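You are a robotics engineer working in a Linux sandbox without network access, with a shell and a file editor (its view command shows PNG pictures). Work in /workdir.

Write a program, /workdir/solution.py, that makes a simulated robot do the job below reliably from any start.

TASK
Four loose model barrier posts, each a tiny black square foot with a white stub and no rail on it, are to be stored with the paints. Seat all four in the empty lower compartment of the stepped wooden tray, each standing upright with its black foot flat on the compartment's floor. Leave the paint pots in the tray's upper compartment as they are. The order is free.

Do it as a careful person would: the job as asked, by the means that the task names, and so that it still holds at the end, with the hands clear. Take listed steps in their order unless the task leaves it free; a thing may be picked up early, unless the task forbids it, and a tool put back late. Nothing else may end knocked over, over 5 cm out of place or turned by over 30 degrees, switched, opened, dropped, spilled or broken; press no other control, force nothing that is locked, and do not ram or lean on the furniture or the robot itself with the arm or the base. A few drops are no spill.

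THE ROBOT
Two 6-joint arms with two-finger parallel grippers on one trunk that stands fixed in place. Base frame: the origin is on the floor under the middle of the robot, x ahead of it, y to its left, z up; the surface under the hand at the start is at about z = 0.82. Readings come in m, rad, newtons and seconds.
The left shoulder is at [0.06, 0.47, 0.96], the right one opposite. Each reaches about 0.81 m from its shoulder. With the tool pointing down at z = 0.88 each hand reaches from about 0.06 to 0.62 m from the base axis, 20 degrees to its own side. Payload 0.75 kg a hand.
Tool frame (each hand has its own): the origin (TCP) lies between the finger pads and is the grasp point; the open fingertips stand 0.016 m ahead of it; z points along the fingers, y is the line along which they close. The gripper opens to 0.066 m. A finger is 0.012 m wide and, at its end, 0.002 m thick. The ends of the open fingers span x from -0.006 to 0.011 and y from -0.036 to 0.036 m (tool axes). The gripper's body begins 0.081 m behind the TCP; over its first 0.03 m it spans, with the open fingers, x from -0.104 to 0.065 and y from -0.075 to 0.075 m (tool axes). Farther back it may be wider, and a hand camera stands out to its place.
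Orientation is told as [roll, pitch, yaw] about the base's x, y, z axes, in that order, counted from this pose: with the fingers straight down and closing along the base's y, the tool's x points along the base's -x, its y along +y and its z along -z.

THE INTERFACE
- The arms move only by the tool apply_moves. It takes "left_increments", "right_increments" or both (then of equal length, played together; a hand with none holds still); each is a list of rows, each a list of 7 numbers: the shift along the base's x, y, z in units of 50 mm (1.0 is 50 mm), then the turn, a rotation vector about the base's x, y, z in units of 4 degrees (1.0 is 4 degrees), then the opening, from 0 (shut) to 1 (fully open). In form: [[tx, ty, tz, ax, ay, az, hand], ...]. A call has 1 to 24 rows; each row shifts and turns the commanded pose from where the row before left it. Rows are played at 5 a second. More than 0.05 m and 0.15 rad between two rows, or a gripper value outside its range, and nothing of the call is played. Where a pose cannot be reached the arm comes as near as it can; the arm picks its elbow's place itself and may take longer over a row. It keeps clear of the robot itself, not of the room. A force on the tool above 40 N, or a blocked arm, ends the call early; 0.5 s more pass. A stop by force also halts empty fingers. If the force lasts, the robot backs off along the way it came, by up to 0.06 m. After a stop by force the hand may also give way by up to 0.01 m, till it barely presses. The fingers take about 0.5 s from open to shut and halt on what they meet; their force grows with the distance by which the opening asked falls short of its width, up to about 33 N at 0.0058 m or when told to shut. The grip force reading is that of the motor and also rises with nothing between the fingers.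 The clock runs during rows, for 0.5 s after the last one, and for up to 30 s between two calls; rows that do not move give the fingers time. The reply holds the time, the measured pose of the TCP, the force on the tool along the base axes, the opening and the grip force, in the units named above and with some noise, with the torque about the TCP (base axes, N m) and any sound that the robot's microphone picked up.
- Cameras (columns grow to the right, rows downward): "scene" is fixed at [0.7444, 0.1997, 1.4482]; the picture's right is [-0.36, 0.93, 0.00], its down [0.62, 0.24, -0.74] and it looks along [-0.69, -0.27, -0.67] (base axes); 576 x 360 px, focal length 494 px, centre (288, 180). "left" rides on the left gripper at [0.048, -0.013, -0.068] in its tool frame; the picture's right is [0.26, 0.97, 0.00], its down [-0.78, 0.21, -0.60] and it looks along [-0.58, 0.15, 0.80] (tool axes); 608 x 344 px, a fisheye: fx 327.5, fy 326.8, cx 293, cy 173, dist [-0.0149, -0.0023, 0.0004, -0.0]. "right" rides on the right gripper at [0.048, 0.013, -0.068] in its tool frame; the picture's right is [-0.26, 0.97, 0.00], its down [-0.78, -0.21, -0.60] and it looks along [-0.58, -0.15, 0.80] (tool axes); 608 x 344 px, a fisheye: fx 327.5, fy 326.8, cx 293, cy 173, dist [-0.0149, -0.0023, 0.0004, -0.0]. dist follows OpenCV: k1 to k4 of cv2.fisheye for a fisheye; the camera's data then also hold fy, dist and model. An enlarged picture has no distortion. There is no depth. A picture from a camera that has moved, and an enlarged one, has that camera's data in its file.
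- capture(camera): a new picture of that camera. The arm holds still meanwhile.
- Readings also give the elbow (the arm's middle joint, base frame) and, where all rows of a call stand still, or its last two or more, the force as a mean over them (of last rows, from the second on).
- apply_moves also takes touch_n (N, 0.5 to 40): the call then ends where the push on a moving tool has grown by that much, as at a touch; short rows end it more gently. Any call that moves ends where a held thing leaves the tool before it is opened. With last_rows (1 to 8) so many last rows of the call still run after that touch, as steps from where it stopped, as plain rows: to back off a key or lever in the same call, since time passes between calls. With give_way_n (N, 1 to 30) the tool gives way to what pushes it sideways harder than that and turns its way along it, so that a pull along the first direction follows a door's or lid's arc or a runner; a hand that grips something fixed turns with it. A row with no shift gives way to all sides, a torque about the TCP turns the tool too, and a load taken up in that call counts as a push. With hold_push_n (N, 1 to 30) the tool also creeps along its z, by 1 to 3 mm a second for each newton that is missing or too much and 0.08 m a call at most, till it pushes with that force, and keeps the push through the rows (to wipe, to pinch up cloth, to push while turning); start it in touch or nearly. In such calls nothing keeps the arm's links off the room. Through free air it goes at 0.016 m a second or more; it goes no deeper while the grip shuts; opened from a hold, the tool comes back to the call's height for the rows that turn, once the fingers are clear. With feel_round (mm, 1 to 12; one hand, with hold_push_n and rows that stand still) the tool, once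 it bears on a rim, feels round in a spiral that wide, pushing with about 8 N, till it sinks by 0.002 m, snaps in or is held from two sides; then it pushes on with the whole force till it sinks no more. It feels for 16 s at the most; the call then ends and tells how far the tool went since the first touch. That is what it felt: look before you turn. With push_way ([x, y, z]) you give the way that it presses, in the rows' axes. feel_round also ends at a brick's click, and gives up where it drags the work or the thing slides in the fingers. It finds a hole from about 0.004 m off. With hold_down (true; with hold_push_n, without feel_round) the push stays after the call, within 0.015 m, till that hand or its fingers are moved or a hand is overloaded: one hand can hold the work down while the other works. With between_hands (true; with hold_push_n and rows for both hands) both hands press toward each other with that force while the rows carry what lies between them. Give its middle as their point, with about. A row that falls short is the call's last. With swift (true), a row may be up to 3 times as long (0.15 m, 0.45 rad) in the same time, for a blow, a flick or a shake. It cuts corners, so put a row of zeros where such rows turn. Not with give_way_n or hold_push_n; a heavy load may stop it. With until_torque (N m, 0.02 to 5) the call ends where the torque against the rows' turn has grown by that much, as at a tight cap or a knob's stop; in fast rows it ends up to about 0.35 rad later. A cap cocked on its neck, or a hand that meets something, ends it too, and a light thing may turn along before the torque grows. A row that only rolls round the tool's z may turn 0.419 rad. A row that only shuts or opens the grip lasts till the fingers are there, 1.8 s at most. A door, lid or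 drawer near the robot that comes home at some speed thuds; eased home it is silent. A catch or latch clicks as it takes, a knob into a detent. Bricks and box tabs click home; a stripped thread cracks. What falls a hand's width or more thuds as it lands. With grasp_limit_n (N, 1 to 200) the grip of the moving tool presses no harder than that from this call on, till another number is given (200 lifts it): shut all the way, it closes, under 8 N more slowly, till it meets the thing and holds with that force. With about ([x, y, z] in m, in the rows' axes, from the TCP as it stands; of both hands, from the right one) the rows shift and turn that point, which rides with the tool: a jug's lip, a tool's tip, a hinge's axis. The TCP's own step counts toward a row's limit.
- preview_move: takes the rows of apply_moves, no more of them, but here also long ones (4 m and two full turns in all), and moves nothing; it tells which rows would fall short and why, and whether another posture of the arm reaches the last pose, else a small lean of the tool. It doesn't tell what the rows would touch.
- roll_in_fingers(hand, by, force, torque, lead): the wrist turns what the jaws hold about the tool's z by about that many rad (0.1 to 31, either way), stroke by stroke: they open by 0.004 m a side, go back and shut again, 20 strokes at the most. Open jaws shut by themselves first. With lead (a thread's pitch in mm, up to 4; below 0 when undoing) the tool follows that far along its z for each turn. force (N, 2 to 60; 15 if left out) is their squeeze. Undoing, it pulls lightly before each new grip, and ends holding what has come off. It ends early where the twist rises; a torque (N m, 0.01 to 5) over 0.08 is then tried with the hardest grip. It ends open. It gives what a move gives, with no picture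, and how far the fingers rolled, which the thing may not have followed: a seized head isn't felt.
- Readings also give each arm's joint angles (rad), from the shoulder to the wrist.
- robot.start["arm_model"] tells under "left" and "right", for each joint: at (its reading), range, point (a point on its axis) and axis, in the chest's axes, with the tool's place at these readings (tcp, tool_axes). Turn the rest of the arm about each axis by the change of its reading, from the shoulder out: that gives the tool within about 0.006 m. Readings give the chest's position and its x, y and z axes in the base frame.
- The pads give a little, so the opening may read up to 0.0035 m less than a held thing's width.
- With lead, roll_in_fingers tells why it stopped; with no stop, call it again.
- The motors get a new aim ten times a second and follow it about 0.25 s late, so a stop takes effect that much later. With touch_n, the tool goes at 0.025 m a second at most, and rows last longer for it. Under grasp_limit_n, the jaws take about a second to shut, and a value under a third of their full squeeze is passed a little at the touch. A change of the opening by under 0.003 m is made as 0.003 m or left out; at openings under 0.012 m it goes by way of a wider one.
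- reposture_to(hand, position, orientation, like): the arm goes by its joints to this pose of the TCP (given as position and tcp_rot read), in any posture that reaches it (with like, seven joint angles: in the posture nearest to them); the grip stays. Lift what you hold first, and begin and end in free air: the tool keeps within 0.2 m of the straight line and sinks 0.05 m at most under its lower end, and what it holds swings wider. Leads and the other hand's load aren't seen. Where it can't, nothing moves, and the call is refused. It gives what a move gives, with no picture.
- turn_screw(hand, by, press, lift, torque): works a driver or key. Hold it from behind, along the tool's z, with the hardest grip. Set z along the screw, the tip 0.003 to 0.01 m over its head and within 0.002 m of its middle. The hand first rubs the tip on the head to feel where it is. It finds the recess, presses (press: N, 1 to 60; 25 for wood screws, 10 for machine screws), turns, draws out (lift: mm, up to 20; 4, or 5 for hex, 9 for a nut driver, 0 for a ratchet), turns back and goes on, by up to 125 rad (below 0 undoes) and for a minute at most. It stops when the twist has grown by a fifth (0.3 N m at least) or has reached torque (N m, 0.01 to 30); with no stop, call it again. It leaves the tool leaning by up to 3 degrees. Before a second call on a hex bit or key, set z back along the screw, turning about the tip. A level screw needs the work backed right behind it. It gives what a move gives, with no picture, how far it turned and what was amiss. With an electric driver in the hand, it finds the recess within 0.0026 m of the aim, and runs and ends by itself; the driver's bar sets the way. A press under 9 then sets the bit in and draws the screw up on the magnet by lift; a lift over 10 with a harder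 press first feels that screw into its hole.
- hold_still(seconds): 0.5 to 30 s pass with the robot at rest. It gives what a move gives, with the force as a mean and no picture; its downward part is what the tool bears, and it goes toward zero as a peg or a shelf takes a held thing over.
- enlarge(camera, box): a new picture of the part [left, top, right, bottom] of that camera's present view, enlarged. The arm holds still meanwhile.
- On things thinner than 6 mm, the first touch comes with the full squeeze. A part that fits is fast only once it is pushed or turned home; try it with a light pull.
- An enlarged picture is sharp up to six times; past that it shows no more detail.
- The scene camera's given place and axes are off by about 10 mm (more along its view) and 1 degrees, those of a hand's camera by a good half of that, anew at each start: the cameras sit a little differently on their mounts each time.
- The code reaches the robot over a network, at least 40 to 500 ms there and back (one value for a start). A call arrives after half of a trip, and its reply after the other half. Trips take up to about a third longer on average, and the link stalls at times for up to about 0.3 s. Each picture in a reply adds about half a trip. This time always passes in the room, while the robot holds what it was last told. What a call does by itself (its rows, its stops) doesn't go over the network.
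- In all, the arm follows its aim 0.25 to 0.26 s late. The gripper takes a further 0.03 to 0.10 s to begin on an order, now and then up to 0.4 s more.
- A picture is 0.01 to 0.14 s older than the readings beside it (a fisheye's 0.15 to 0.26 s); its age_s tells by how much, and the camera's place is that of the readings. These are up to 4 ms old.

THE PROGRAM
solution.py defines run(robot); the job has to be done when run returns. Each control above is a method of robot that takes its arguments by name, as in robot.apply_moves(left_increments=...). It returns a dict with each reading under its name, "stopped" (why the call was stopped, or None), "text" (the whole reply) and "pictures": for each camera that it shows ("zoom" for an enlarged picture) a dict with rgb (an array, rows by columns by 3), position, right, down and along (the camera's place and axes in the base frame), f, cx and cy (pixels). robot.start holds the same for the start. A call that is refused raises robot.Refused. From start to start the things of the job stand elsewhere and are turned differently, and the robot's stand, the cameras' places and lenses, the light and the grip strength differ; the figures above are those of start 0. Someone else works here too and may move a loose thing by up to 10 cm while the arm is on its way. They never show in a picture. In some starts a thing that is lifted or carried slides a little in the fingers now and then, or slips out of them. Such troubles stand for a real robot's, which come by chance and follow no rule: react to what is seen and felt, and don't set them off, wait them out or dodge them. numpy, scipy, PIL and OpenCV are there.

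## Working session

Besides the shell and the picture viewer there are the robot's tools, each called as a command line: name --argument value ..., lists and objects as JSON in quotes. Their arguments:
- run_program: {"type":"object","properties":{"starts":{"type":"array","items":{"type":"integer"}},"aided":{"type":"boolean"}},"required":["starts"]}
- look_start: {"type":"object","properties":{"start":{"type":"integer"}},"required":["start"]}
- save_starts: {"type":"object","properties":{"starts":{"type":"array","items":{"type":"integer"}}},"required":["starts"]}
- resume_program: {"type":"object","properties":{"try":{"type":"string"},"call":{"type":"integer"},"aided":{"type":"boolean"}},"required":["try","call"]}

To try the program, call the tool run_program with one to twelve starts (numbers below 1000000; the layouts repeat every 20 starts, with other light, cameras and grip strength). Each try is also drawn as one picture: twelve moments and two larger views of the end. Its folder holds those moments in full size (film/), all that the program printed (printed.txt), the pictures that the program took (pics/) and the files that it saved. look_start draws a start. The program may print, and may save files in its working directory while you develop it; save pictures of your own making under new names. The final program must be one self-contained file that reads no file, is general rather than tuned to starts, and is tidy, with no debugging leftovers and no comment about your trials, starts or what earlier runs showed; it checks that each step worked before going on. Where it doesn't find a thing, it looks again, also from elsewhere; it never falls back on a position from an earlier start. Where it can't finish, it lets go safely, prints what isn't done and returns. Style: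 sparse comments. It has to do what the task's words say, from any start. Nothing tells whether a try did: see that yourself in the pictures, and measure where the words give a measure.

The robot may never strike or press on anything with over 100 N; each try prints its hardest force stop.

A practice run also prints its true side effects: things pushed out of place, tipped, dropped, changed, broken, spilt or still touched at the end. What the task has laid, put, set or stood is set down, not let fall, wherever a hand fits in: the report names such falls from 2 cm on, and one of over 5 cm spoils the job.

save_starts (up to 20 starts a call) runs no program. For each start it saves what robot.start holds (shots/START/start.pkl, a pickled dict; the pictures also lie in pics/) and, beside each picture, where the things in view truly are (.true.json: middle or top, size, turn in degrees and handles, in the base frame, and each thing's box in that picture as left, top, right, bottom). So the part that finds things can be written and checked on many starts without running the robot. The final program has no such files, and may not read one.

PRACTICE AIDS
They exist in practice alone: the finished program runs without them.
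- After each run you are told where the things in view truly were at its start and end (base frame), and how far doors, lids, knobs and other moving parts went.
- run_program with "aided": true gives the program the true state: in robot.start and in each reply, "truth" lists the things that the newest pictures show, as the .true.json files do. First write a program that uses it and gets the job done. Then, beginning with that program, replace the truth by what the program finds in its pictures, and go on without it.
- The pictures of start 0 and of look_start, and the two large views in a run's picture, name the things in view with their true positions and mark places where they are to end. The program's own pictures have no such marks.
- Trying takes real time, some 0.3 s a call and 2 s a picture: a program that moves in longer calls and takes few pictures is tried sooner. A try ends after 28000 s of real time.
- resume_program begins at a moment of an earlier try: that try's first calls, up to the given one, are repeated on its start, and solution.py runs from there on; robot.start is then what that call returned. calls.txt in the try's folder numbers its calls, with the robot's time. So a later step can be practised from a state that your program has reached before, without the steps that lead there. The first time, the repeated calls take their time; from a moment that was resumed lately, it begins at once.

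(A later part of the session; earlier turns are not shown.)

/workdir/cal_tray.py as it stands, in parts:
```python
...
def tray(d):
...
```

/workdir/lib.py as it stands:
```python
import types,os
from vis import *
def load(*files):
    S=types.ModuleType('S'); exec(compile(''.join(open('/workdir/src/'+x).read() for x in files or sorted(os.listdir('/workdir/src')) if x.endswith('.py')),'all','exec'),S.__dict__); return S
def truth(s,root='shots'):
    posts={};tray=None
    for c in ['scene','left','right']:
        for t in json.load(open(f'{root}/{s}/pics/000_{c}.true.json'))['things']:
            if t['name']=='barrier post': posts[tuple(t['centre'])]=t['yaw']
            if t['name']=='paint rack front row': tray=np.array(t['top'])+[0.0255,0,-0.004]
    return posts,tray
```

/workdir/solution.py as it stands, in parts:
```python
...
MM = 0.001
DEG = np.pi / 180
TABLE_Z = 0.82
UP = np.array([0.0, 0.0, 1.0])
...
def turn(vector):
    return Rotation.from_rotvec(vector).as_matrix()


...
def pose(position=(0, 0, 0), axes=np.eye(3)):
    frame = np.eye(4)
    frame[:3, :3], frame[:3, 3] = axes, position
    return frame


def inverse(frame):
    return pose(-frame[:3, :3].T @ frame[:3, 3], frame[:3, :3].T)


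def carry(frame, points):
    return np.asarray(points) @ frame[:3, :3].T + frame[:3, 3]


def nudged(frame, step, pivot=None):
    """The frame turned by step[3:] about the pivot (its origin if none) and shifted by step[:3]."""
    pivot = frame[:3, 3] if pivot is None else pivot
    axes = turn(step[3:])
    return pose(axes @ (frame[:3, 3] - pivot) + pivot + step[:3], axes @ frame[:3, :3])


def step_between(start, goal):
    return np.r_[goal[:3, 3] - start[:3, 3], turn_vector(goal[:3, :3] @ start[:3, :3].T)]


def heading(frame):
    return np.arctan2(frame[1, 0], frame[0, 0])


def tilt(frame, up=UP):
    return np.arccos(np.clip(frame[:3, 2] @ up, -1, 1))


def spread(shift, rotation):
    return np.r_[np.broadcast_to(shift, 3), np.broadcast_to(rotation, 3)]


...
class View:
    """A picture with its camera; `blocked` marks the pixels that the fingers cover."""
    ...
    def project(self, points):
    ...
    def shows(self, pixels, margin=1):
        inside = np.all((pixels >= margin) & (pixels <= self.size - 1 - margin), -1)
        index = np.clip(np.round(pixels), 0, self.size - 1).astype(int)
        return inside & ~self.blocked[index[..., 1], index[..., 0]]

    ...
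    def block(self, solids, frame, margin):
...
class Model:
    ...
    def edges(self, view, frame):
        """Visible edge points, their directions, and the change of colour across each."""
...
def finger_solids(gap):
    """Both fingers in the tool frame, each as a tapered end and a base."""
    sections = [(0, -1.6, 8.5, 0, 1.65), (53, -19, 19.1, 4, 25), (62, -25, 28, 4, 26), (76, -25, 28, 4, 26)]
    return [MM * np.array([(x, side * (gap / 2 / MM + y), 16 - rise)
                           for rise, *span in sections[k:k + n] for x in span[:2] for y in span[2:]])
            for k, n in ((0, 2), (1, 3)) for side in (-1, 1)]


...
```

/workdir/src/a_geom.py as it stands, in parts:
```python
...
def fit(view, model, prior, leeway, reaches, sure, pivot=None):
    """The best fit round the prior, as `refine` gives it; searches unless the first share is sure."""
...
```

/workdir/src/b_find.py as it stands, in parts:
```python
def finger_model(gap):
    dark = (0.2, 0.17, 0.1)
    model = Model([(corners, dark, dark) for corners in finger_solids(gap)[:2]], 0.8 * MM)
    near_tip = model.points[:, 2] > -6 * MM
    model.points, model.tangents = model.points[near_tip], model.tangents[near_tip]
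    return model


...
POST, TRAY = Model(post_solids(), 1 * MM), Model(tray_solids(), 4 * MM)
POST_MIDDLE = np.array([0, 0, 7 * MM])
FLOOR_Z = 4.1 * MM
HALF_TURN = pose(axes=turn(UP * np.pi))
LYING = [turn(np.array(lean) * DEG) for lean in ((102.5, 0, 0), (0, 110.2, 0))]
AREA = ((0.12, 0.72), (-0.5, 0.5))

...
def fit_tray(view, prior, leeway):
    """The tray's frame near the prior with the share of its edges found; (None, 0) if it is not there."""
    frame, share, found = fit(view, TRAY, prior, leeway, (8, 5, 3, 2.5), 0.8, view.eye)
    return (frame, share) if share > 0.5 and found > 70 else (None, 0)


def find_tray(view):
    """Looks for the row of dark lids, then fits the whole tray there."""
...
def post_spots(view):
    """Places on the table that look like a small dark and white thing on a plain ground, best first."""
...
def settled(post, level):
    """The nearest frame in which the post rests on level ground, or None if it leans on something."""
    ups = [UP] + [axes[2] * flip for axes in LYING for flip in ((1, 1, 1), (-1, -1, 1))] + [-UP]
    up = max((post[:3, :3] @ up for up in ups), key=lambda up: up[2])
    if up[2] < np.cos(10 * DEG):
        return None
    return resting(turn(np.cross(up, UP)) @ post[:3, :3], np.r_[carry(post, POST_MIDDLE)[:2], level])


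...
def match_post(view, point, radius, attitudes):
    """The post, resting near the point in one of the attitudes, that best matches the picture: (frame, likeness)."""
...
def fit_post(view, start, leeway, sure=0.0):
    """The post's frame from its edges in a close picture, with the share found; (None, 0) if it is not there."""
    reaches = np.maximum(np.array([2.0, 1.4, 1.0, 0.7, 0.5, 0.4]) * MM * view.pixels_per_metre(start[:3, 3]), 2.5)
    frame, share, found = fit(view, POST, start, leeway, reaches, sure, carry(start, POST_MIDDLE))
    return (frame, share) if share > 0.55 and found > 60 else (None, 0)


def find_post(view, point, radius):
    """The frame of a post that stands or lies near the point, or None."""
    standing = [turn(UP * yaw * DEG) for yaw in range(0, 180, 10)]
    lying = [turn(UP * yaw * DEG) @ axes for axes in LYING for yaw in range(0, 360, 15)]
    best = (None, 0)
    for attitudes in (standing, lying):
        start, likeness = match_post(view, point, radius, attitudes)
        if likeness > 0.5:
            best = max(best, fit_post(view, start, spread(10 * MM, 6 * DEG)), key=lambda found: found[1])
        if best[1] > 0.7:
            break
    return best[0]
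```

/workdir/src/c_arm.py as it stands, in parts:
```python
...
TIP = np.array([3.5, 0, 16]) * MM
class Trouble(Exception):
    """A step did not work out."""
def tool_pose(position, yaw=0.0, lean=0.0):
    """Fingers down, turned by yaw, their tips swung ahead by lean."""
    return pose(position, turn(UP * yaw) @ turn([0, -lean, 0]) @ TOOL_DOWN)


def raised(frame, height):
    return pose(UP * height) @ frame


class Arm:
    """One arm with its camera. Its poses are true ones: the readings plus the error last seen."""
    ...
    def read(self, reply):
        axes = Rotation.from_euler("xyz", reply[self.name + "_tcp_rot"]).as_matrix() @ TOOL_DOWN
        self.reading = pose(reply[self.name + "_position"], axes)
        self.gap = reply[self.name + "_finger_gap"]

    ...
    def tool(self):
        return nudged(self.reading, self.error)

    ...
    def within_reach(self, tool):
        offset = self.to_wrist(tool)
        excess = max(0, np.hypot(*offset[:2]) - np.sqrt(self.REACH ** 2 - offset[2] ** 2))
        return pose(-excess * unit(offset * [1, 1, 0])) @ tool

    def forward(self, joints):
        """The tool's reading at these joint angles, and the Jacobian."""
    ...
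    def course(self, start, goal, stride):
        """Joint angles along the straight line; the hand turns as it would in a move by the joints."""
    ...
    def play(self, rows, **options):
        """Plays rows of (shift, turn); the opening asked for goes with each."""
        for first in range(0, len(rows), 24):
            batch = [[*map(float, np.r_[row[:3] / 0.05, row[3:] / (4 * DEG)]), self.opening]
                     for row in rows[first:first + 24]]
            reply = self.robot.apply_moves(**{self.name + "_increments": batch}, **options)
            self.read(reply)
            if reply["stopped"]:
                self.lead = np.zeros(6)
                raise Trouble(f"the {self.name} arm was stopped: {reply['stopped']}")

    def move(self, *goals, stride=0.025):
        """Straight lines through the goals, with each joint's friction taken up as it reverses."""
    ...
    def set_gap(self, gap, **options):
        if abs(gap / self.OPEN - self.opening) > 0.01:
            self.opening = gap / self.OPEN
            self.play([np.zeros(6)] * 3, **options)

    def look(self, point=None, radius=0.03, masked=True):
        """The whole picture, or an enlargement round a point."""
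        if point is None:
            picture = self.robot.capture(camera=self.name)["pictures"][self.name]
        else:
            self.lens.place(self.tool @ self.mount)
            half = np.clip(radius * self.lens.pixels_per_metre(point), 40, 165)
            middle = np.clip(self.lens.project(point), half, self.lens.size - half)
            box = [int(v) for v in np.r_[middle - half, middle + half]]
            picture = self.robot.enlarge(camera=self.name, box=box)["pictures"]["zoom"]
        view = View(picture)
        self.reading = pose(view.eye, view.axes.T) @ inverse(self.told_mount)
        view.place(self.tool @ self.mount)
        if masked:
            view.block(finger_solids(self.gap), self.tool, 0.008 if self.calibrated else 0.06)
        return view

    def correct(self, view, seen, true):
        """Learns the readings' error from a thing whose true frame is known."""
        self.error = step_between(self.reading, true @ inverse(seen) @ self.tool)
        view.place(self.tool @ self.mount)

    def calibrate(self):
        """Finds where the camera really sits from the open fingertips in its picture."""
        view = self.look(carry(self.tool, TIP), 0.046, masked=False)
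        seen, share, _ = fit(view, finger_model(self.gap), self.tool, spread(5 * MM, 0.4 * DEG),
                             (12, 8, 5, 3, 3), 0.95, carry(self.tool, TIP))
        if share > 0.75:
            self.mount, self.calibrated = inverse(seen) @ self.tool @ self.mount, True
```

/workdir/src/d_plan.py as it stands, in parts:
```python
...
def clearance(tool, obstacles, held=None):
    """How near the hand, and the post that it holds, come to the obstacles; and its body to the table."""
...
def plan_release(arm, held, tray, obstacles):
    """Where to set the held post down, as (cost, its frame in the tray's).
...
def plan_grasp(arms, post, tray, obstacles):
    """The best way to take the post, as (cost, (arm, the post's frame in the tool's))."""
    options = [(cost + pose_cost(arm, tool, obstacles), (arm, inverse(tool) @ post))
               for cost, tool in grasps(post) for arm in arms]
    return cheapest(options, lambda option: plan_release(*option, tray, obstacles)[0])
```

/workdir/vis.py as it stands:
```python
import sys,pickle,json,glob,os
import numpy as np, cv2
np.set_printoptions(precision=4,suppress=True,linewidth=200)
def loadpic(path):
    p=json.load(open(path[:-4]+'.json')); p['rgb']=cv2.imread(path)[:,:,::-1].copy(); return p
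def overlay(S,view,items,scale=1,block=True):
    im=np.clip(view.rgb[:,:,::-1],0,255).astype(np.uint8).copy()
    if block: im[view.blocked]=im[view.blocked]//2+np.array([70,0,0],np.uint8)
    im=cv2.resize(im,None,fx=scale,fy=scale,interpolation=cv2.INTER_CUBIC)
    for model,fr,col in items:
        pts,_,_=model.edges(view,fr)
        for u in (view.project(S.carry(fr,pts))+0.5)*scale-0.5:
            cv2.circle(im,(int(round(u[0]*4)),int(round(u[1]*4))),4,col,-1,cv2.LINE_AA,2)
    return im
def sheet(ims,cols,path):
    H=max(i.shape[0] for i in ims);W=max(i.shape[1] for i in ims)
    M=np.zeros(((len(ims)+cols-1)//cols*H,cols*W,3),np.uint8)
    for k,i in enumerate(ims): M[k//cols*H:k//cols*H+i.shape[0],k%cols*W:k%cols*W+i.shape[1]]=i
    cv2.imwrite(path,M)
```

```bash
cd /workdir && cat > src/e_job.py <<'EOF'


# ---------------------------------------------------------------- the job

COUNT = 4
GRIP_N = 14
PARK = ((0.24, 0.40, 1.06), -5)
SWEEP = [((0.26, 0.05, 1.06), -3), ((0.25, 0.16, 1.06), -18), ((0.34, 0.17, 1.06), -5),
         ((0.40, 0.27, 1.06), -5), ((0.30, 0.30, 1.06), -15), ((0.47, 0.36, 1.06), 0)]


def station(arm, position, lean):
    return tool_pose(np.multiply(position, (1, arm.side, 1)), 0, lean * DEG)


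def middle_of(post):
    return carry(post, POST_MIDDLE)


class Job:
    def __init__(self, robot):
        self.robot = robot
        self.arms = [Arm(robot, name) for name in ("left", "right")]
        self.tray = None
        self.posts = []  # frames of the posts that are not being handled
        self.lost = []  # places where a post was last seen

    def obstacles(self, without=None):
        things = [(PLATFORM, np.eye(4))] + [(STUB_AND_FOOT, post) for post in self.posts if post is not without]
        return things + ([] if self.tray is None else [(WALLS, self.tray)])

    def in_compartment(self, point):
        x, y, _ = carry(inverse(self.tray), point)
        return -51 * MM < x < 0 and abs(y) < 135 * MM

    def level_at(self, point):
        return TABLE_Z + FLOOR_Z * self.in_compartment(point)

    def seated(self, post):
        return tilt(post) < 4 * DEG and self.in_compartment(post[:3, 3])

    # ------------------------------------------------------------ moving about

    def travel(self, arm, goal, held=None):
        """Goes to the goal as low as is clear, with the other hand out of the way."""
        for other in self.arms:
            if other is not arm:
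                self.park(other)
        self.cross(arm, goal, held)

    def park(self, arm):
        goal = station(arm, *PARK)
        if np.linalg.norm(arm.tool[:3, 3] - goal[:3, 3]) > 0.04:
            self.cross(arm, goal)

    def cross(self, arm, goal, held=None):
        start, obstacles = arm.tool, self.obstacles()
        for level in TABLE_Z + np.array([0, 0.075, 0.095, 0.125, 0.16]):
            first, last = (arm.within_reach(raised(end, level - end[2, 3])) if end[2, 3] < level else end
                           for end in (start, goal))
            if all(clearance(nudged(arm.forward(joints)[0], arm.error), obstacles, held) > 9 * MM
                   for joints in arm.course(first, last, 0.012)):
                break
        arm.move(*[first] * (first is not start), *[last] * (last is not goal), goal)

    # ------------------------------------------------------------ looking

    def overlook(self, arm, tool):
        self.travel(arm, arm.within_reach(tool))
        arm.set_gap(arm.OPEN)
        if not arm.calibrated:
            arm.calibrate()
        return arm.look()

    def locate_tray(self):
        """The scene camera gives a hint; a hand's camera has to see the tray itself."""
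        for arm in self.arms:
            self.park(arm)
        scene = View(self.robot.capture(camera="scene")["pictures"]["scene"])
        hint, _ = find_tray(scene)
        note("scene tray", hint, _); keep("scene", None, scene)  # DEBUG
        for stand, arm in itertools.product(SWEEP, self.arms):
            view = self.overlook(arm, station(arm, *stand))
            seen, share = (None, 0) if hint is None else fit_tray(view, hint, spread(12 * MM, 3 * DEG))
            if share < 0.7:
                seen, share = max((seen, share), find_tray(view), key=lambda found: found[1])
            note("hand tray", seen, share)  # DEBUG
            if share > 0.55:
                level = nudged(seen, np.r_[0, 0, 0, np.cross(seen[:3, 2], UP)], view.eye)
                self.tray = pose(np.r_[level[:2, 3], TABLE_Z], turn(UP * heading(level)))
                arm.correct(view, seen, self.tray)
                return
        raise Trouble("the tray was not found")

    def anchor(self, arm, view):
        """Corrects the arm's readings by the tray, if the picture shows it."""
        seen, share = fit_tray(view, self.tray, spread(7 * MM, 2.5 * DEG))
        if seen is not None:
            before = arm.error  # DEBUG
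            arm.correct(view, seen, self.tray)
            note("  anchor", round(share, 2), "change", six(arm.error - before), "error", six(arm.error))  # DEBUG
        else: note("  anchor failed")  # DEBUG
        return seen is not None

    def scan(self, arm, tool, hints):
        view = self.overlook(arm, tool)
        self.anchor(arm, view)
        for spot in hints + post_spots(view):
            spot = np.r_[spot[:2], self.level_at(spot)]
            if len(self.posts) == COUNT or self.knows(spot) or not view.shows(view.project(spot + POST_MIDDLE), 15):
                continue
            likeness = match_post(view, spot, 10 * MM, ANY_WAY)[1]
            if likeness < 0.55:
                continue
            post = find_post(arm.look(spot + POST_MIDDLE, 0.035), spot, 15 * MM)
            note("  spot", spot, round(likeness, 2), post)  # DEBUG
            if post is not None and not self.knows(middle_of(post)):
                rest = settled(post, self.level_at(middle_of(post)))
                self.posts.append(post if rest is None or tilt(post) > 4 * DEG > tilt(rest) else rest)

    def knows(self, point):
        return any(np.linalg.norm((middle_of(post) - point)[:2]) < 20 * MM for post in self.posts)

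    def survey(self):
        """Finds the posts afresh: first where they were, then over the whole table."""
        hints = self.lost + [middle_of(post) for post in self.posts]
        self.posts, self.lost = [], []
        for hint in hints:
            if len(self.posts) < COUNT and not self.knows(hint):
                arm = self.arms[int(hint[1] < 0)]
                self.scan(arm, tool_pose(np.r_[hint[0] - 0.11, hint[1], 1.03], 0, -3 * DEG), hints)
        for stands in (SWEEP[:3], SWEEP[3:]):
            for arm, stand in itertools.product(self.arms, stands):
                if len(self.posts) < COUNT:
                    self.scan(arm, station(arm, *stand), hints)

    def sight(self, arm, post, radius):
        """Measures the post from close by; at rest it also shows the arm where the ground is."""
        view = arm.look(middle_of(post), radius + 18 * MM)
        seen, share = fit_post(view, post, spread(4 * MM, 3 * DEG))
        if share < 0.7:
            found = find_post(view, np.r_[middle_of(post)[:2], self.level_at(middle_of(post))], radius)
            seen = seen if found is None else found
        if seen is None:
            raise Trouble("a post is not where it was expected")
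        seen = max(seen, seen @ HALF_TURN, key=lambda frame: frame[:3, 0] @ post[:3, 0])
        note("  sight", round(share, 2), six(step_between(post, seen))); mark(POST, seen)  # DEBUG
        rest = settled(seen, self.level_at(middle_of(seen)))
        if rest is None:
            return seen
        arm.correct(view, seen, rest)
        return rest

    def in_hand(self, arm, held):
        """The held post's frame in the tool's, as it is now."""
        if arm.gap < 1.5 * MM:
            raise Trouble("the post is no longer between the fingers")
        view = arm.look(middle_of(arm.tool @ held), 24 * MM)
        seen, share = fit_post(view, arm.tool @ held, spread(3 * MM, 8 * DEG), 0.7)
        if seen is None:
            raise Trouble("the post is not seen between the fingers")
        note("  held", round(share, 2), six(step_between(held, inverse(arm.tool) @ seen)), "gap", arm.gap); mark(POST, seen)  # DEBUG
        return inverse(arm.tool) @ seen

    def take_bearings(self, arm, held):
        view = arm.look()
        view.block([POST.corners], arm.tool @ held, 0.02)
        if not self.anchor(arm, view):
            raise Trouble("the tray is not where it was expected")
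        mark(TRAY, self.tray)  # DEBUG
        return self.in_hand(arm, held)

    # ------------------------------------------------------------ handling

    def choose(self):
        """The next post with the arm and grip for it; a crowded post waits for its neighbours to go."""
        best = (np.inf, None, None)
        for post in self.posts:
            if not self.seated(post) and best[0] > 3:
                cost, way = plan_grasp(self.arms, post, self.tray, self.obstacles(post))
                best = min(best, (cost, post, way), key=lambda entry: entry[0])
        if best[1] is None:
            raise Trouble("no loose post can be taken")
        note("choose", best[1], round(best[0], 1), best[2][0].name, "lean", round(-np.degrees(np.arcsin(best[2][1][0, 2]))), "narrow", abs(best[2][1][1, 0]) > 0.7)  # DEBUG
        return best[1], *best[2]

    def pick(self, arm, post, held):
        arm.set_gap(JAWS)
        self.travel(arm, raised(post @ inverse(held), HOVER))
        seen = self.sight(arm, post, 20 * MM)
        step = step_between(post, seen)
        if np.linalg.norm(step[:3]) > 15 * MM or np.linalg.norm(step[3:]) > 12 * DEG:
            raise Trouble("a post has moved")
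        goal = seen @ inverse(held)
        arm.move(raised(goal, 0.7 * HOVER), raised(goal, 1 * MM), stride=0.01)
        for _ in range(5):
            seen = self.sight(arm, seen, 8 * MM)
            goal = seen @ inverse(held)
            miss = step_between(np.eye(4), inverse(arm.tool) @ goal)
            note("  miss", six(miss))  # DEBUG
            if np.all(np.abs(miss) < spread(np.array([1.5, 2, 1.8]) * MM, 3.5 * DEG)):
                break
            arm.move(goal, stride=0.005)
        else:
            raise Trouble("the fingers could not be set round the post")
        arm.set_gap(0, grasp_limit_n=GRIP_N)
        width = np.ptp(carry(inverse(arm.tool) @ seen, POST.corners[8:32])[:, 1])
        note("  shut", arm.gap, width)  # DEBUG
        if not width - 4.5 * MM < arm.gap < width + 1.5 * MM:
            raise Trouble("the fingers did not shut on the stub")
        held = inverse(arm.tool) @ seen
        arm.move(raised(arm.tool, CARRY), stride=0.01)
        return self.in_hand(arm, held)

    def target(self, arm, held):
        cost, spot = plan_release(arm, held, self.tray, self.obstacles())
        if spot is None:
            raise Trouble("there is no place to set the post down")
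        note("target", spot, round(cost, 1))  # DEBUG
        return self.tray @ spot

    def place(self, arm, held):
        before = pose(self.tray[:3, :3] @ (-60 * MM, 0, CARRY - FLOOR_Z))
        self.travel(arm, before @ self.target(arm, held) @ inverse(held), held)
        held = self.take_bearings(arm, held)
        spot = self.target(arm, held)
        self.travel(arm, raised(spot @ inverse(held), CARRY - FLOOR_Z), held)
        arm.move(raised(spot @ inverse(held), 9 * MM), stride=0.01)
        for _ in range(6):
            held = self.take_bearings(arm, held)
            miss = step_between(arm.tool @ held, spot)
            note("  miss", six(miss))  # DEBUG
            if np.all(np.abs(miss) < spread(np.array([5, 4, 1.2]) * MM, np.array([3, 3, 8]) * DEG)):
                break
            arm.move(raised(spot @ inverse(held), -0.8 * MM), stride=0.004)
        else:
            raise Trouble("the post could not be set down level")
        arm.set_gap(JAWS)
        arm.move(raised(arm.tool, HOVER), stride=0.01)
        return self.sight(arm, spot, 12 * MM)

    def shift_one(self):
        post, arm, held = self.choose()
        self.posts = [other for other in self.posts if other is not post]
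        try:
            self.posts.append(self.place(arm, self.pick(arm, post, held)))
        except Trouble:
            self.lost.append(carry(arm.tool, TIP))
            self.let_go(arm)
            raise

    def let_go(self, arm):
        arm.set_gap(JAWS)
        arm.move(arm.within_reach(raised(arm.tool, HOVER)), stride=0.01)

    def loose(self):
        return [post for post in self.posts if not self.seated(post)]

    def work(self):
        stale = True
        for _ in range(12):
            try:
                if self.tray is None:
                    self.locate_tray()
                if stale:
                    self.survey()
                    note("survey", *self.posts)  # DEBUG
                    if not self.loose():
                        return
                self.shift_one()
                stale = not self.loose()
            except Trouble as trouble:
                print(f"Looking again: {trouble}.")
                stale = True


def run(robot):
    job = Job(robot)
    job.work()
    for arm in job.arms:
        job.park(arm)
    done = len(job.posts) - len(job.loose())
    print("All four posts stand in the tray." if done == COUNT else f"Not done: {done} of {COUNT} posts are seated.")
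EOF
python3 - <<'EOF'
p=open('/workdir/src/b_find.py').read()
p=p.replace('''LYING = [turn(np.array(lean) * DEG) for lean in ((102.5, 0, 0), (0, 110.2, 0))]
''','''TOPPLED = [turn(np.array(lean) * DEG) for lean in ((102.5, 0, 0), (0, 110.2, 0))]
STANDING = [turn(UP * yaw * DEG) for yaw in range(0, 180, 10)]
LYING = [turn(UP * yaw * DEG) @ axes for axes in TOPPLED for yaw in range(0, 360, 15)]
ANY_WAY = STANDING[::2] + LYING[::3]
''').replace('for axes in LYING for flip','for axes in TOPPLED for flip').replace('''    standing = [turn(UP * yaw * DEG) for yaw in range(0, 180, 10)]
    lying = [turn(UP * yaw * DEG) @ axes for axes in LYING for yaw in range(0, 360, 15)]
''','').replace('(standing, lying)','(STANDING, LYING)')
open('/workdir/src/b_find.py','w').write(p)
p=open('/workdir/src/c_arm.py').read()
p=p.replace('''        if share > 0.75:
''','''        note("calib", self.name, round(share, 2), six(step_between(np.eye(4), inverse(seen) @ self.tool)))  # DEBUG
        if share > 0.75:
''').replace('''            view.block(finger_solids(self.gap), self.tool, 0.008 if self.calibrated else 0.06)
''','''            view.block(finger_solids(self.gap), self.tool, 0.008 if self.calibrated else 0.06)
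        keep("full" if point is None else "zoom", self, view, point)  # DEBUG
''').replace('''            self.read(reply)
            if reply["stopped"]''','''            self.read(reply)
            heard(self, reply)  # DEBUG
            if reply["stopped"]''')
open('/workdir/src/c_arm.py','w').write(p)
EOF
cat > debug_tail.py <<'EOF'


import pickle, time, traceback
LOG = []
STATE = {"t": 0, "truth": None, "calls": 0}
def six(s):
    return "[" + " ".join(f"{v:.1f}" for v in np.r_[s[:3] * 1e3, np.degrees(s[3:])]) + "]"
def fmt(x):
    if isinstance(x, np.ndarray) and x.shape == (4, 4):
        return f"<{x[0,3]*1e3:.0f} {x[1,3]*1e3:.0f} {x[2,3]*1e3:.0f} h{np.degrees(heading(x)):.0f} t{np.degrees(tilt(x)):.1f}>"
    if isinstance(x, np.ndarray):
        return str((x * 1e3).round().astype(int))
    return f"{x:.4g}" if isinstance(x, float) else str(x)
def note(*a):
    print(f"{STATE['t']:.0f}s v{len(LOG)-1}", *map(fmt, a))
def keep(tag, arm, view, point=None):
    pic = dict(png=cv2.imencode(".png", view.rgb.astype(np.uint8))[1], position=view.eye, right=view.axes[0], down=view.axes[1], along=view.axes[2], f=view.focal[0], fy=view.focal[1], cx=view.centre[0] + .5, cy=view.centre[1] + .5, dist=view.dist, model="fisheye" if view.dist is not None else "")
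    LOG.append(dict(tag=tag, pic=pic, name=arm and arm.name, tool=arm and arm.tool, gap=arm and arm.gap, error=arm and arm.error, cal=arm and arm.calibrated, point=point, marks=[], t=STATE["t"], view=view))
    if len(LOG) > 1: LOG[-2].pop("view", None)
def mark(model, frame):
    v = LOG[-1]["view"]
    LOG[-1]["marks"].append(v.project(carry(frame, model.edges(v, frame)[0])))
def heard(arm, reply):
    STATE["t"] = reply["t"]
    extra = [l for l in reply["text"].splitlines() if "sound" in l or "heard" in l]
    if extra or reply["stopped"]: note("  !!", reply["stopped"], *extra)
_run = run
def run(robot):
    t0 = time.process_time()
    try:
        _run(robot)
    except Exception:
        traceback.print_exc()
        print(traceback.format_exc())
    print("cpu", round(time.process_time() - t0))
    LOG[-1].pop("view", None)
    pickle.dump(LOG, open("log.pkl", "wb"))
EOF
cat > build.py <<'EOF'
import sys,os
src=''.join(open('/workdir/src/'+f).read() for f in sorted(os.listdir('/workdir/src')) if f.endswith('.py'))
if 'final' in sys.argv:
    src=''.join(l for l in src.splitlines(True) if not l.rstrip().endswith('# DEBUG'))
else:
    src+=open('/workdir/debug_tail.py').read()
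    for f in sys.argv[1:]: src+=open(f).read()
compile(src,'solution.py','exec')
open('/workdir/solution.py','w').write(src)
print(len(src.splitlines()),'lines')
EOF
python3 - <<'EOF'
p=open('/workdir/lib.py').read()
p=p.replace("'all','exec'),S.__dict__); return S","'all','exec'),S.__dict__); S.note=S.keep=S.mark=S.heard=S.six=lambda *a:None; return S")
p+='''
def runlog(r):
    d=r if os.path.isdir(r) else glob.glob(f'/workdir/runs/{r}')[0]
    L=pickle.load(open(d+'/log.pkl','rb'))
    for e in L: e['pic']['rgb']=cv2.imdecode(e['pic']['png'],1)
    return L
def viewof(S,e):
    v=S.View(e['pic'])
    if e['name']: v.block(S.finger_solids(e['gap']),e['tool'],0.008 if e['cal'] else 0.06)
    return v
'''
open('/workdir/lib.py','w').write(p)
EOF
cat > show.py <<'EOF'
# show.py run first last [cols] [width]
from lib import *
L=runlog(sys.argv[1]); sel=[]
for part in sys.argv[2].split(','):
    a=part.split('-'); sel+=list(range(int(a[0]),min(len(L),int(a[-1])+1)))
cols=int(sys.argv[3]) if len(sys.argv)>3 else 5; W=int(sys.argv[4]) if len(sys.argv)>4 else 360
ims=[]
for k in sel:
    e=L[k]; im=e['pic']['rgb'][:,:,::-1].copy(); s=W/im.shape[1]
    im=cv2.resize(im,None,fx=s,fy=s,interpolation=cv2.INTER_AREA)
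    for m in e['marks']:
        for u in (m+.5)*s-.5: cv2.circle(im,(int(u[0]*4),int(u[1]*4)),2,(0,255,0),-1,cv2.LINE_AA,2)
    cv2.putText(im,f"{k} {e['name']}",(4,16),0,0.5,(0,0,255),2); ims.append(im)
sheet(ims,cols,'pics/show.png')
EOF
python3 build.py
```

```text
1070 lines
```

run_program --starts '[2]' --aided true

```text
start 2: the program ran to its end; ended at 717 s after 317 calls; force stops 0; side effects: none; picture: runs/008_start2/film.png
truly, at the start (base frame, m): barrier post middle [0.219, 0.03, 0.829], turned 163.0 degrees; paint rack front row top [0.374, 0.0, 0.824], turned -90.0 degrees; barrier post middle [0.3, 0.054, 0.829], turned 39.0 degrees; barrier post middle [0.306, -0.078, 0.829], turned -23.0 degrees; barrier post middle [0.256, -0.236, 0.829], turned 59.0 degrees; dusty sand pot lid middle [0.428, -0.104, 0.908], turned -102.0 degrees; dusty sand paint pot middle [0.427, -0.104, 0.885], turned -102.0 degrees; slate blue pot lid middle [0.428, -0.052, 0.908], turned -79.0 degrees; yellow ochre pot lid middle [0.428, 0.104, 0.908], turned -100.0 degrees; red oxide pot lid middle [0.428, 0.052, 0.908], turned -93.0 degrees; slate blue paint pot middle [0.427, -0.052, 0.885], turned -79.0 degrees; yellow ochre paint pot middle [0.427, 0.104, 0.885], turned -100.0 degrees; moss green pot lid middle [0.428, 0.0, 0.908], turned -86.0 degrees; red oxide paint pot middle [0.427, 0.052, 0.885], turned -93.0 degrees; moss green paint pot middle [0.427, 0.0, 0.885], turned -86.0 degrees; paint rack middle [0.4, 0.0, 0.852], turned -90.0 degrees
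truly, at the end (base frame, m): barrier post middle [0.219, 0.03, 0.829], turned 163.0 degrees; paint rack front row top [0.375, 0.0, 0.824], turned -90.0 degrees; barrier post middle [0.375, 0.101, 0.834], turned 179.0 degrees; barrier post middle [0.306, -0.078, 0.829], turned -23.0 degrees; barrier post middle [0.256, -0.236, 0.829], turned 59.0 degrees; diorama base board middle [0.31, 0.48, 0.824], turned -90.0 degrees; ruler middle [0.48, 0.48, 0.821], turned -90.0 degrees; yellow ochre pot lid middle [0.428, 0.104, 0.908], turned -100.0 degrees; dusty sand pot lid middle [0.428, -0.104, 0.908], turned -102.0 degrees; sanding block middle [0.53, 0.26, 0.835], turned 0.0 degrees; yellow ochre paint pot middle [0.428, 0.104, 0.885], turned -100.0 degrees; dusty sand paint pot middle [0.428, -0.104, 0.885], turned -102.0 degrees; slate blue pot lid middle [0.428, -0.052, 0.908], turned -79.0 degrees; red oxide pot lid middle [0.428, 0.052, 0.908], turned -93.0 degrees; red oxide paint pot middle [0.428, 0.052, 0.885], turned -93.0 degrees; slate blue paint pot middle [0.428, -0.052, 0.885], turned -79.0 degrees
0>
577s v136 choose <306 -80 820 h162 t0.0> 0.4 right lean 18 narrow False
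591s v137   sight 0.75 [-3.1 1.1 5.3 -1.2 1.1 2.4]
593s v138   sight 0.76 [0.3 -0.3 -0.6 0.3 -0.1 0.7]
593s v138   miss [-0.0 0.0 -0.9 -0.5 0.4 -0.6]
596s v138   shut 0 0.01149
Looking again: the fingers did not shut on the stub.
603s v139 calib right 0.12 [-8.0 4.3 -0.7 0.0 0.0 -0.0]
603s v140   anchor 0.79 change [-0.2 0.5 3.9 -0.7 1.0 0.1] error [13.0 -17.9 -9.3 0.7 5.5 0.3]
603s v141   spot [304 -80 820] 0.91 <306 -80 823 h162 t0.5>
603s v142   spot [212  22 820] 0.89 <211 22 825 h167 t1.1>
615s v143 calib right 0.32 [-7.1 -4.7 -1.0 -0.0 -0.0 -0.0]
615s v144   anchor failed
615s v145   spot [ 261 -239  820] 0.92 <260 -238 823 h63 t0.8>
615s v146   spot [ 186 -134  820] 0.56 None
628s v147   anchor 0.84 change [0.3 0.2 -0.1 -0.0 -0.0 -0.0] error [-5.5 2.7 1.5 2.5 2.2 -0.1]
628s v148   spot [362 104 824] 0.81 <362 104 827 h3 t0.2>
628s v148 survey <306 -80 820 h162 t0.0> <212 22 820 h167 t0.0> <260 -238 820 h63 t0.0> <362 104 824 h3 t0.0>
628s v148 choose <306 -80 820 h162 t0.0> 0.4 right lean 18 narrow False
641s v149   sight 0.74 [-3.9 1.6 4.1 -0.8 1.0 2.3]
643s v150   sight 0.74 [0.1 -0.9 -0.4 0.1 0.2 0.7]
643s v150   miss [-2.1 1.0 -5.6 -0.9 0.3 -0.2]
645s v151   sight 0.76 [0.1 0.0 0.1 0.1 -0.3 0.1]
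645s v151   miss [-3.2 2.2 -7.8 -1.1 -0.0 0.2]
647s v152   sight 0.71 [-0.3 -0.4 0.3 -0.3 -0.3 -0.2]
647s v152   miss [-0.2 -0.8 -0.4 0.4 -0.6 0.5]
650s v152   shut 0 0.01144
Looking again: the fingers did not shut on the stub.
657s v153 calib right 0.22 [-8.1 1.0 -2.2 0.0 0.0 -0.0]
657s v154   anchor 0.77 change [0.5 -0.2 4.3 -0.9 0.7 -0.0] error [12.9 -18.8 -9.1 0.8 5.5 0.4]
657s v155   spot [303 -78 820] 0.91 <306 -80 823 h162 t0.5>
657s v156   spot [212  22 820] 0.89 <211 22 825 h167 t1.1>
657s v157   spot [270 133 820] 0.56 None
671s v158 calib right 0.01 [0.3 0.1 0.1 0.0 -0.0 -0.0]
671s v159   anchor failed
671s v160   spot [ 260 -238  820] 0.93 <260 -238 824 h63 t0.8>
671s v161   spot [ 188 -129  820] 0.55 None
671s v162   spot [ 587 -378  820] 0.56 None
686s v163   anchor 0.83 change [-0.3 -0.1 0.0 0.0 0.1 0.0] error [-5.9 2.6 1.6 2.5 2.3 -0.1]
686s v164   spot [362 104 824] 0.8 <362 104 827 h3 t0.1>
686s v164 survey <306 -80 820 h162 t0.0> <211 22 820 h167 t0.0> <260 -238 820 h63 t0.0> <362 104 824 h3 t0.0>
686s v164 choose <306 -80 820 h162 t0.0> 0.4 right lean 18 narrow False
Looking again: a post is not where it was expected.
Not done: 1 of 4 posts are seated.
cpu 246
```

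```bash
cd /workdir && head -60 runs/008_start2/printed.txt | cut -c1-170 && python3 show.py runs/008_start2 0-29 6 300
```

```text
6s v-1 scene tray <410 5 824 h0 t1.0> 0.8922
19s v1 calib left 0.96 [-8.2 1.5 11.3 0.2 0.2 -0.3]
19s v2 hand tray <407 -8 826 h4 t3.3> 0.8723
25s v3   anchor 0.86 change [1.2 0.1 -0.6 0.1 -0.1 -0.0] error [-1.1 2.8 1.2 2.7 2.1 -0.0]
25s v4   spot [521 -83 820] 0.6 None
25s v5   spot [635 387 820] 0.68 None
25s v6   spot [704 -36 820] 0.55 None
25s v7   spot [719  64 820] 0.56 None
25s v8   spot [270 438 820] 0.59 None
25s v9   spot [249 438 820] 0.61 None
25s v10   spot [291  52 820] 0.93 <292 51 822 h43 t0.5>
25s v11   spot [246 462 820] 0.64 None
25s v12   spot [306 -78 820] 0.91 <307 -80 822 h161 t0.3>
45s v13   anchor 0.82 change [-8.3 -1.1 0.9 -1.5 0.3 -0.6] error [-9.4 1.7 2.1 1.1 2.4 -0.6]
45s v14   spot [249 459 820] 0.65 None
51s v15   anchor 0.78 change [-3.5 5.6 -1.1 0.9 0.2 0.5] error [-12.9 7.3 1.0 2.0 2.6 -0.1]
51s v16   spot [474  88 820] 0.61 None
51s v17   spot [567  54 820] 0.58 None
51s v18   spot [701  -5 820] 0.56 None
51s v19   spot [642 385 820] 0.55 None
51s v20   spot [270 435 820] 0.58 None
51s v21   spot [246 460 820] 0.6 None
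51s v22   spot [698 276 820] 0.6 None
51s v23   spot [399 151 820] 0.57 None
51s v24   spot [692 333 820] 0.6 None
51s v25   spot [356 145 820] 0.63 None
51s v26   spot [719 349 820] 0.58 None
86s v27 calib right 0 [0.1 -0.0 -0.0 0.0 0.0 -0.0]
86s v28   anchor 0.81 change [8.5 -7.4 -12.1 0.6 4.2 0.2] error [8.5 -7.4 -12.1 0.6 4.2 0.2]
86s v29   spot [ 266 -239  820] 0.91 <266 -239 824 h63 t1.3>
86s v30   spot [ 630 -246  820] 0.61 None
96s v31 calib right 0.01 [-0.3 -0.7 0.1 0.0 0.0 0.0]
96s v32   anchor 0.67 change [2.8 -0.5 1.6 -0.7 -0.3 1.1] error [11.3 -7.8 -10.5 -0.1 3.8 1.2]
96s v33   spot [212  15 820] 0.9 <210 17 819 h167 t0.8>
96s v33 survey <292 51 820 h43 t0.0> <307 -80 820 h161 t0.0> <266 -239 820 h63 t0.0> <210 17 820 h167 t0.0>
96s v33 choose <292 51 820 h43 t0.0> 0.4 left lean 18 narrow False
114s v34   sight 0 [-8.2 4.2 2.1 0.3 2.9 0.3]
118s v35   sight 0.77 [0.4 0.5 -0.3 0.3 0.2 0.1]
118s v35   miss [-2.6 2.5 -7.7 -1.1 0.0 0.3]
119s v36   sight 0.77 [0.3 0.2 0.4 -0.0 -0.1 -0.1]
119s v36   miss [-2.3 1.6 -7.8 -0.9 -0.1 0.2]
121s v37   sight 0.77 [-0.5 -0.3 0.1 0.2 0.1 -0.0]
121s v37   miss [-2.0 0.8 -4.4 -0.5 -0.1 0.0]
123s v38   sight 0.76 [-0.2 0.2 -0.4 0.3 -0.1 -0.0]
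123s v38   miss [0.8 -0.3 0.2 0.2 0.4 0.3]
126s v38   shut 0.0104 0.01146
128s v39   held 0.71 [-1.0 1.1 -0.3 0.4 0.1 0.2] gap 0.0104
128s v39 target <-27 90 4 h180 t0.0> 0.3
135s v40   anchor 0.99 change [11.6 1.0 0.2 2.6 2.5 0.8] error [-3.5 8.8 -0.4 3.5 2.2 0.7]
135s v41   held 0.74 [-0.2 -0.0 0.2 -0.1 -3.0 0.0] gap 0.0104
135s v41 target <-27 100 4 h180 t0.0> 0.2
140s v42   anchor 0.91 change [-2.5 1.8 -1.5 0.7 0.1 0.5] error [-6.0 10.5 -1.8 4.1 2.3 1.2]
140s v43   held 0.73 [0.3 -0.0 -0.2 0.3 2.4 0.0] gap 0.0104
140s v43   miss [1.6 -3.5 -9.6 0.2 -2.2 -0.6]
142s v44   anchor 0.97 change [0.4 0.8 0.1 0.0 -0.3 -0.0] error [-5.6 11.3 -1.8 4.1 2.0 1.2]
142s v45   held 0.71 [0.0 0.0 0.1 0.0 0.4 -0.1] gap 0.0104
142s v45   miss [-1.5 -1.6 -0.2 0.1 0.2 0.3]
147s v46   sight 0 [1.5 2.0 0.9 0.2 0.1 -0.0]
147s v46 choose <307 -80 820 h161 t0.0> 0.4 right lean 18 narrow False
158s v47   sight 0 [-5.4 9.5 3.0 -1.8 -0.5 3.6]
```

View /workdir/pics/show.png

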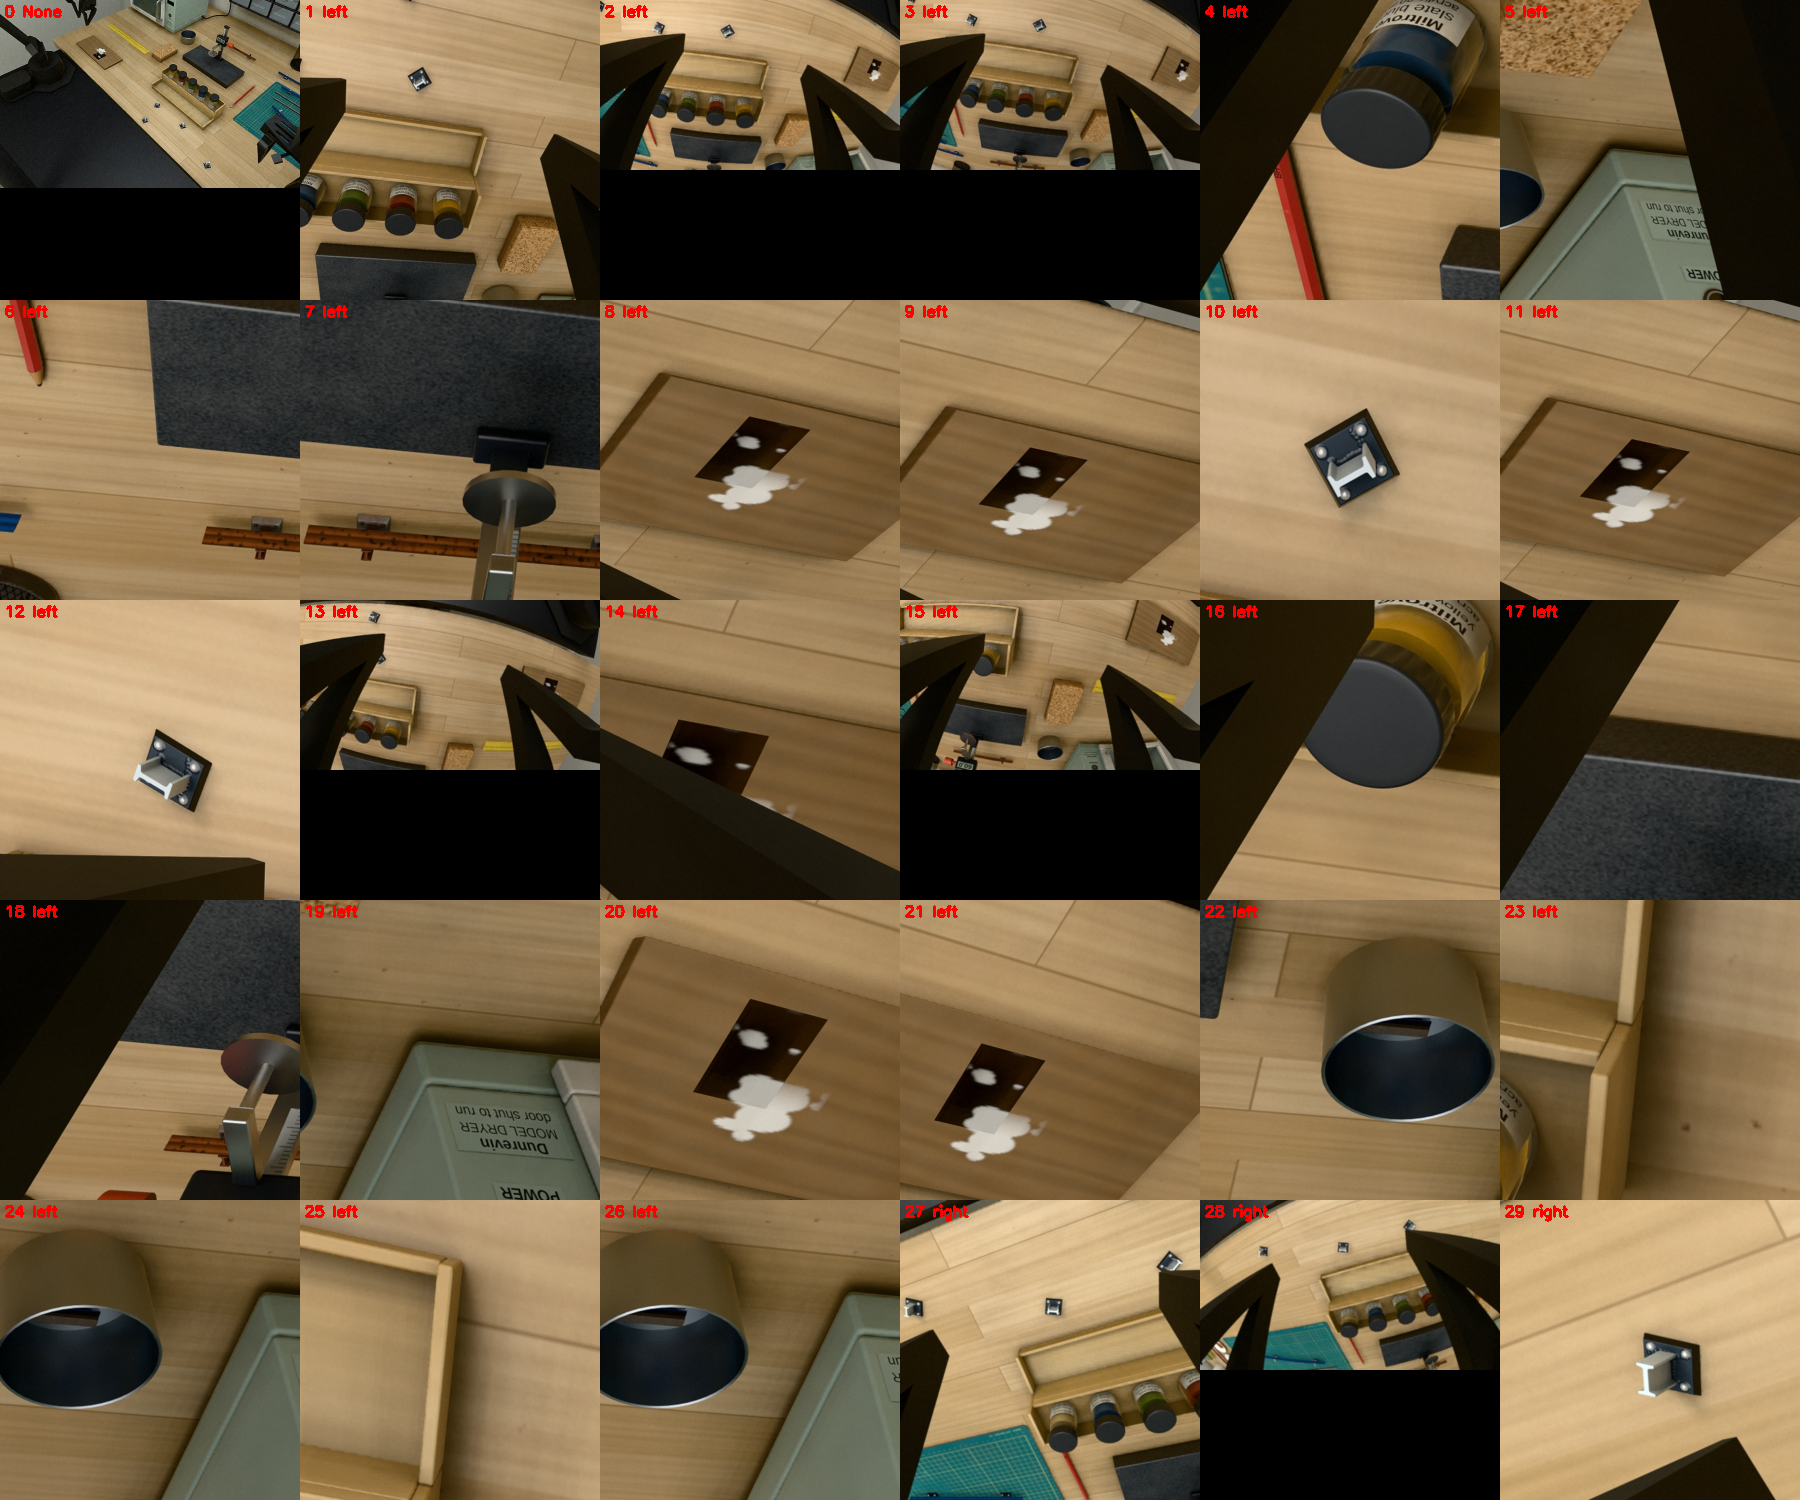

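```bash
cd /workdir && grep calib runs/008_start2/printed.txt | head -8; cat > q4.py <<'EOF'
from lib import *
S=load(); globals().update({k:v for k,v in S.__dict__.items() if not k.startswith('__')})
L=runlog('008_start2'); ims=[]
for k in (1,27,28):
    e=L[k]; v=View(e['pic']); ims.append(overlay(S,v,[(finger_model(e['gap']),e['tool'],(0,255,0))]))
for k in (27,31):
  e=L[k]; v=View(e['pic'])
  for lee in (5,10,15):
    seen,share,n=fit(v,finger_model(e['gap']),e['tool'],spread(lee*MM,0.4*DEG),(12,8,5,3,3),0.95,carry(e['tool'],TIP))
    print(k,lee,share,n,step_between(np.eye(4),inverse(seen)@e['tool'])*1e3)
sheet(ims,3,'pics/q4.png')
EOF
python3 q4.py
```

```text
19s v1 calib left 0.96 [-8.2 1.5 11.3 0.2 0.2 -0.3]
86s v27 calib right 0 [0.1 -0.0 -0.0 0.0 0.0 -0.0]
96s v31 calib right 0.01 [-0.3 -0.7 0.1 0.0 0.0 0.0]
174s v51 calib right 0.02 [-0.4 0.1 -0.0 0.0 0.0 -0.0]
186s v55 calib right 0.02 [-0.7 -0.4 -0.2 -0.0 0.0 0.0]
230s v61 calib right 0.04 [-0.9 0.4 -0.2 0.0 0.0 -0.0]
241s v65 calib right 0.31 [-7.0 -4.7 -1.2 -0.0 -0.0 0.0]
282s v71 calib right 0.05 [-0.5 0.1 -0.3 0.0 0.0 -0.0]
27 5 0.0 0 [ 0.1048 -0.0116 -0.0014  0.0039  0.0003 -0.0055]
27 10 0.2733812949640288 38 [-9.2435 -3.6776 -0.8461 -0.0567  0.3399 -0.2476]
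27 15 0.2753623188405797 38 [-9.3369 -6.3183 -2.0863 -0.0412  0.0822  0.1148]
31 5 0.0136986301369863 2 [-0.2707 -0.7258  0.0897  0.0076  0.0005  0.0192]
31 10 0.020689655172413793 3 [ 1.5083 -0.6425  1.1634  0.0284  0.0113 -0.0365]
31 15 0.050724637681159424 7 [-0.4184 -5.1623  1.389  -0.0049  0.027   0.085 ]
```

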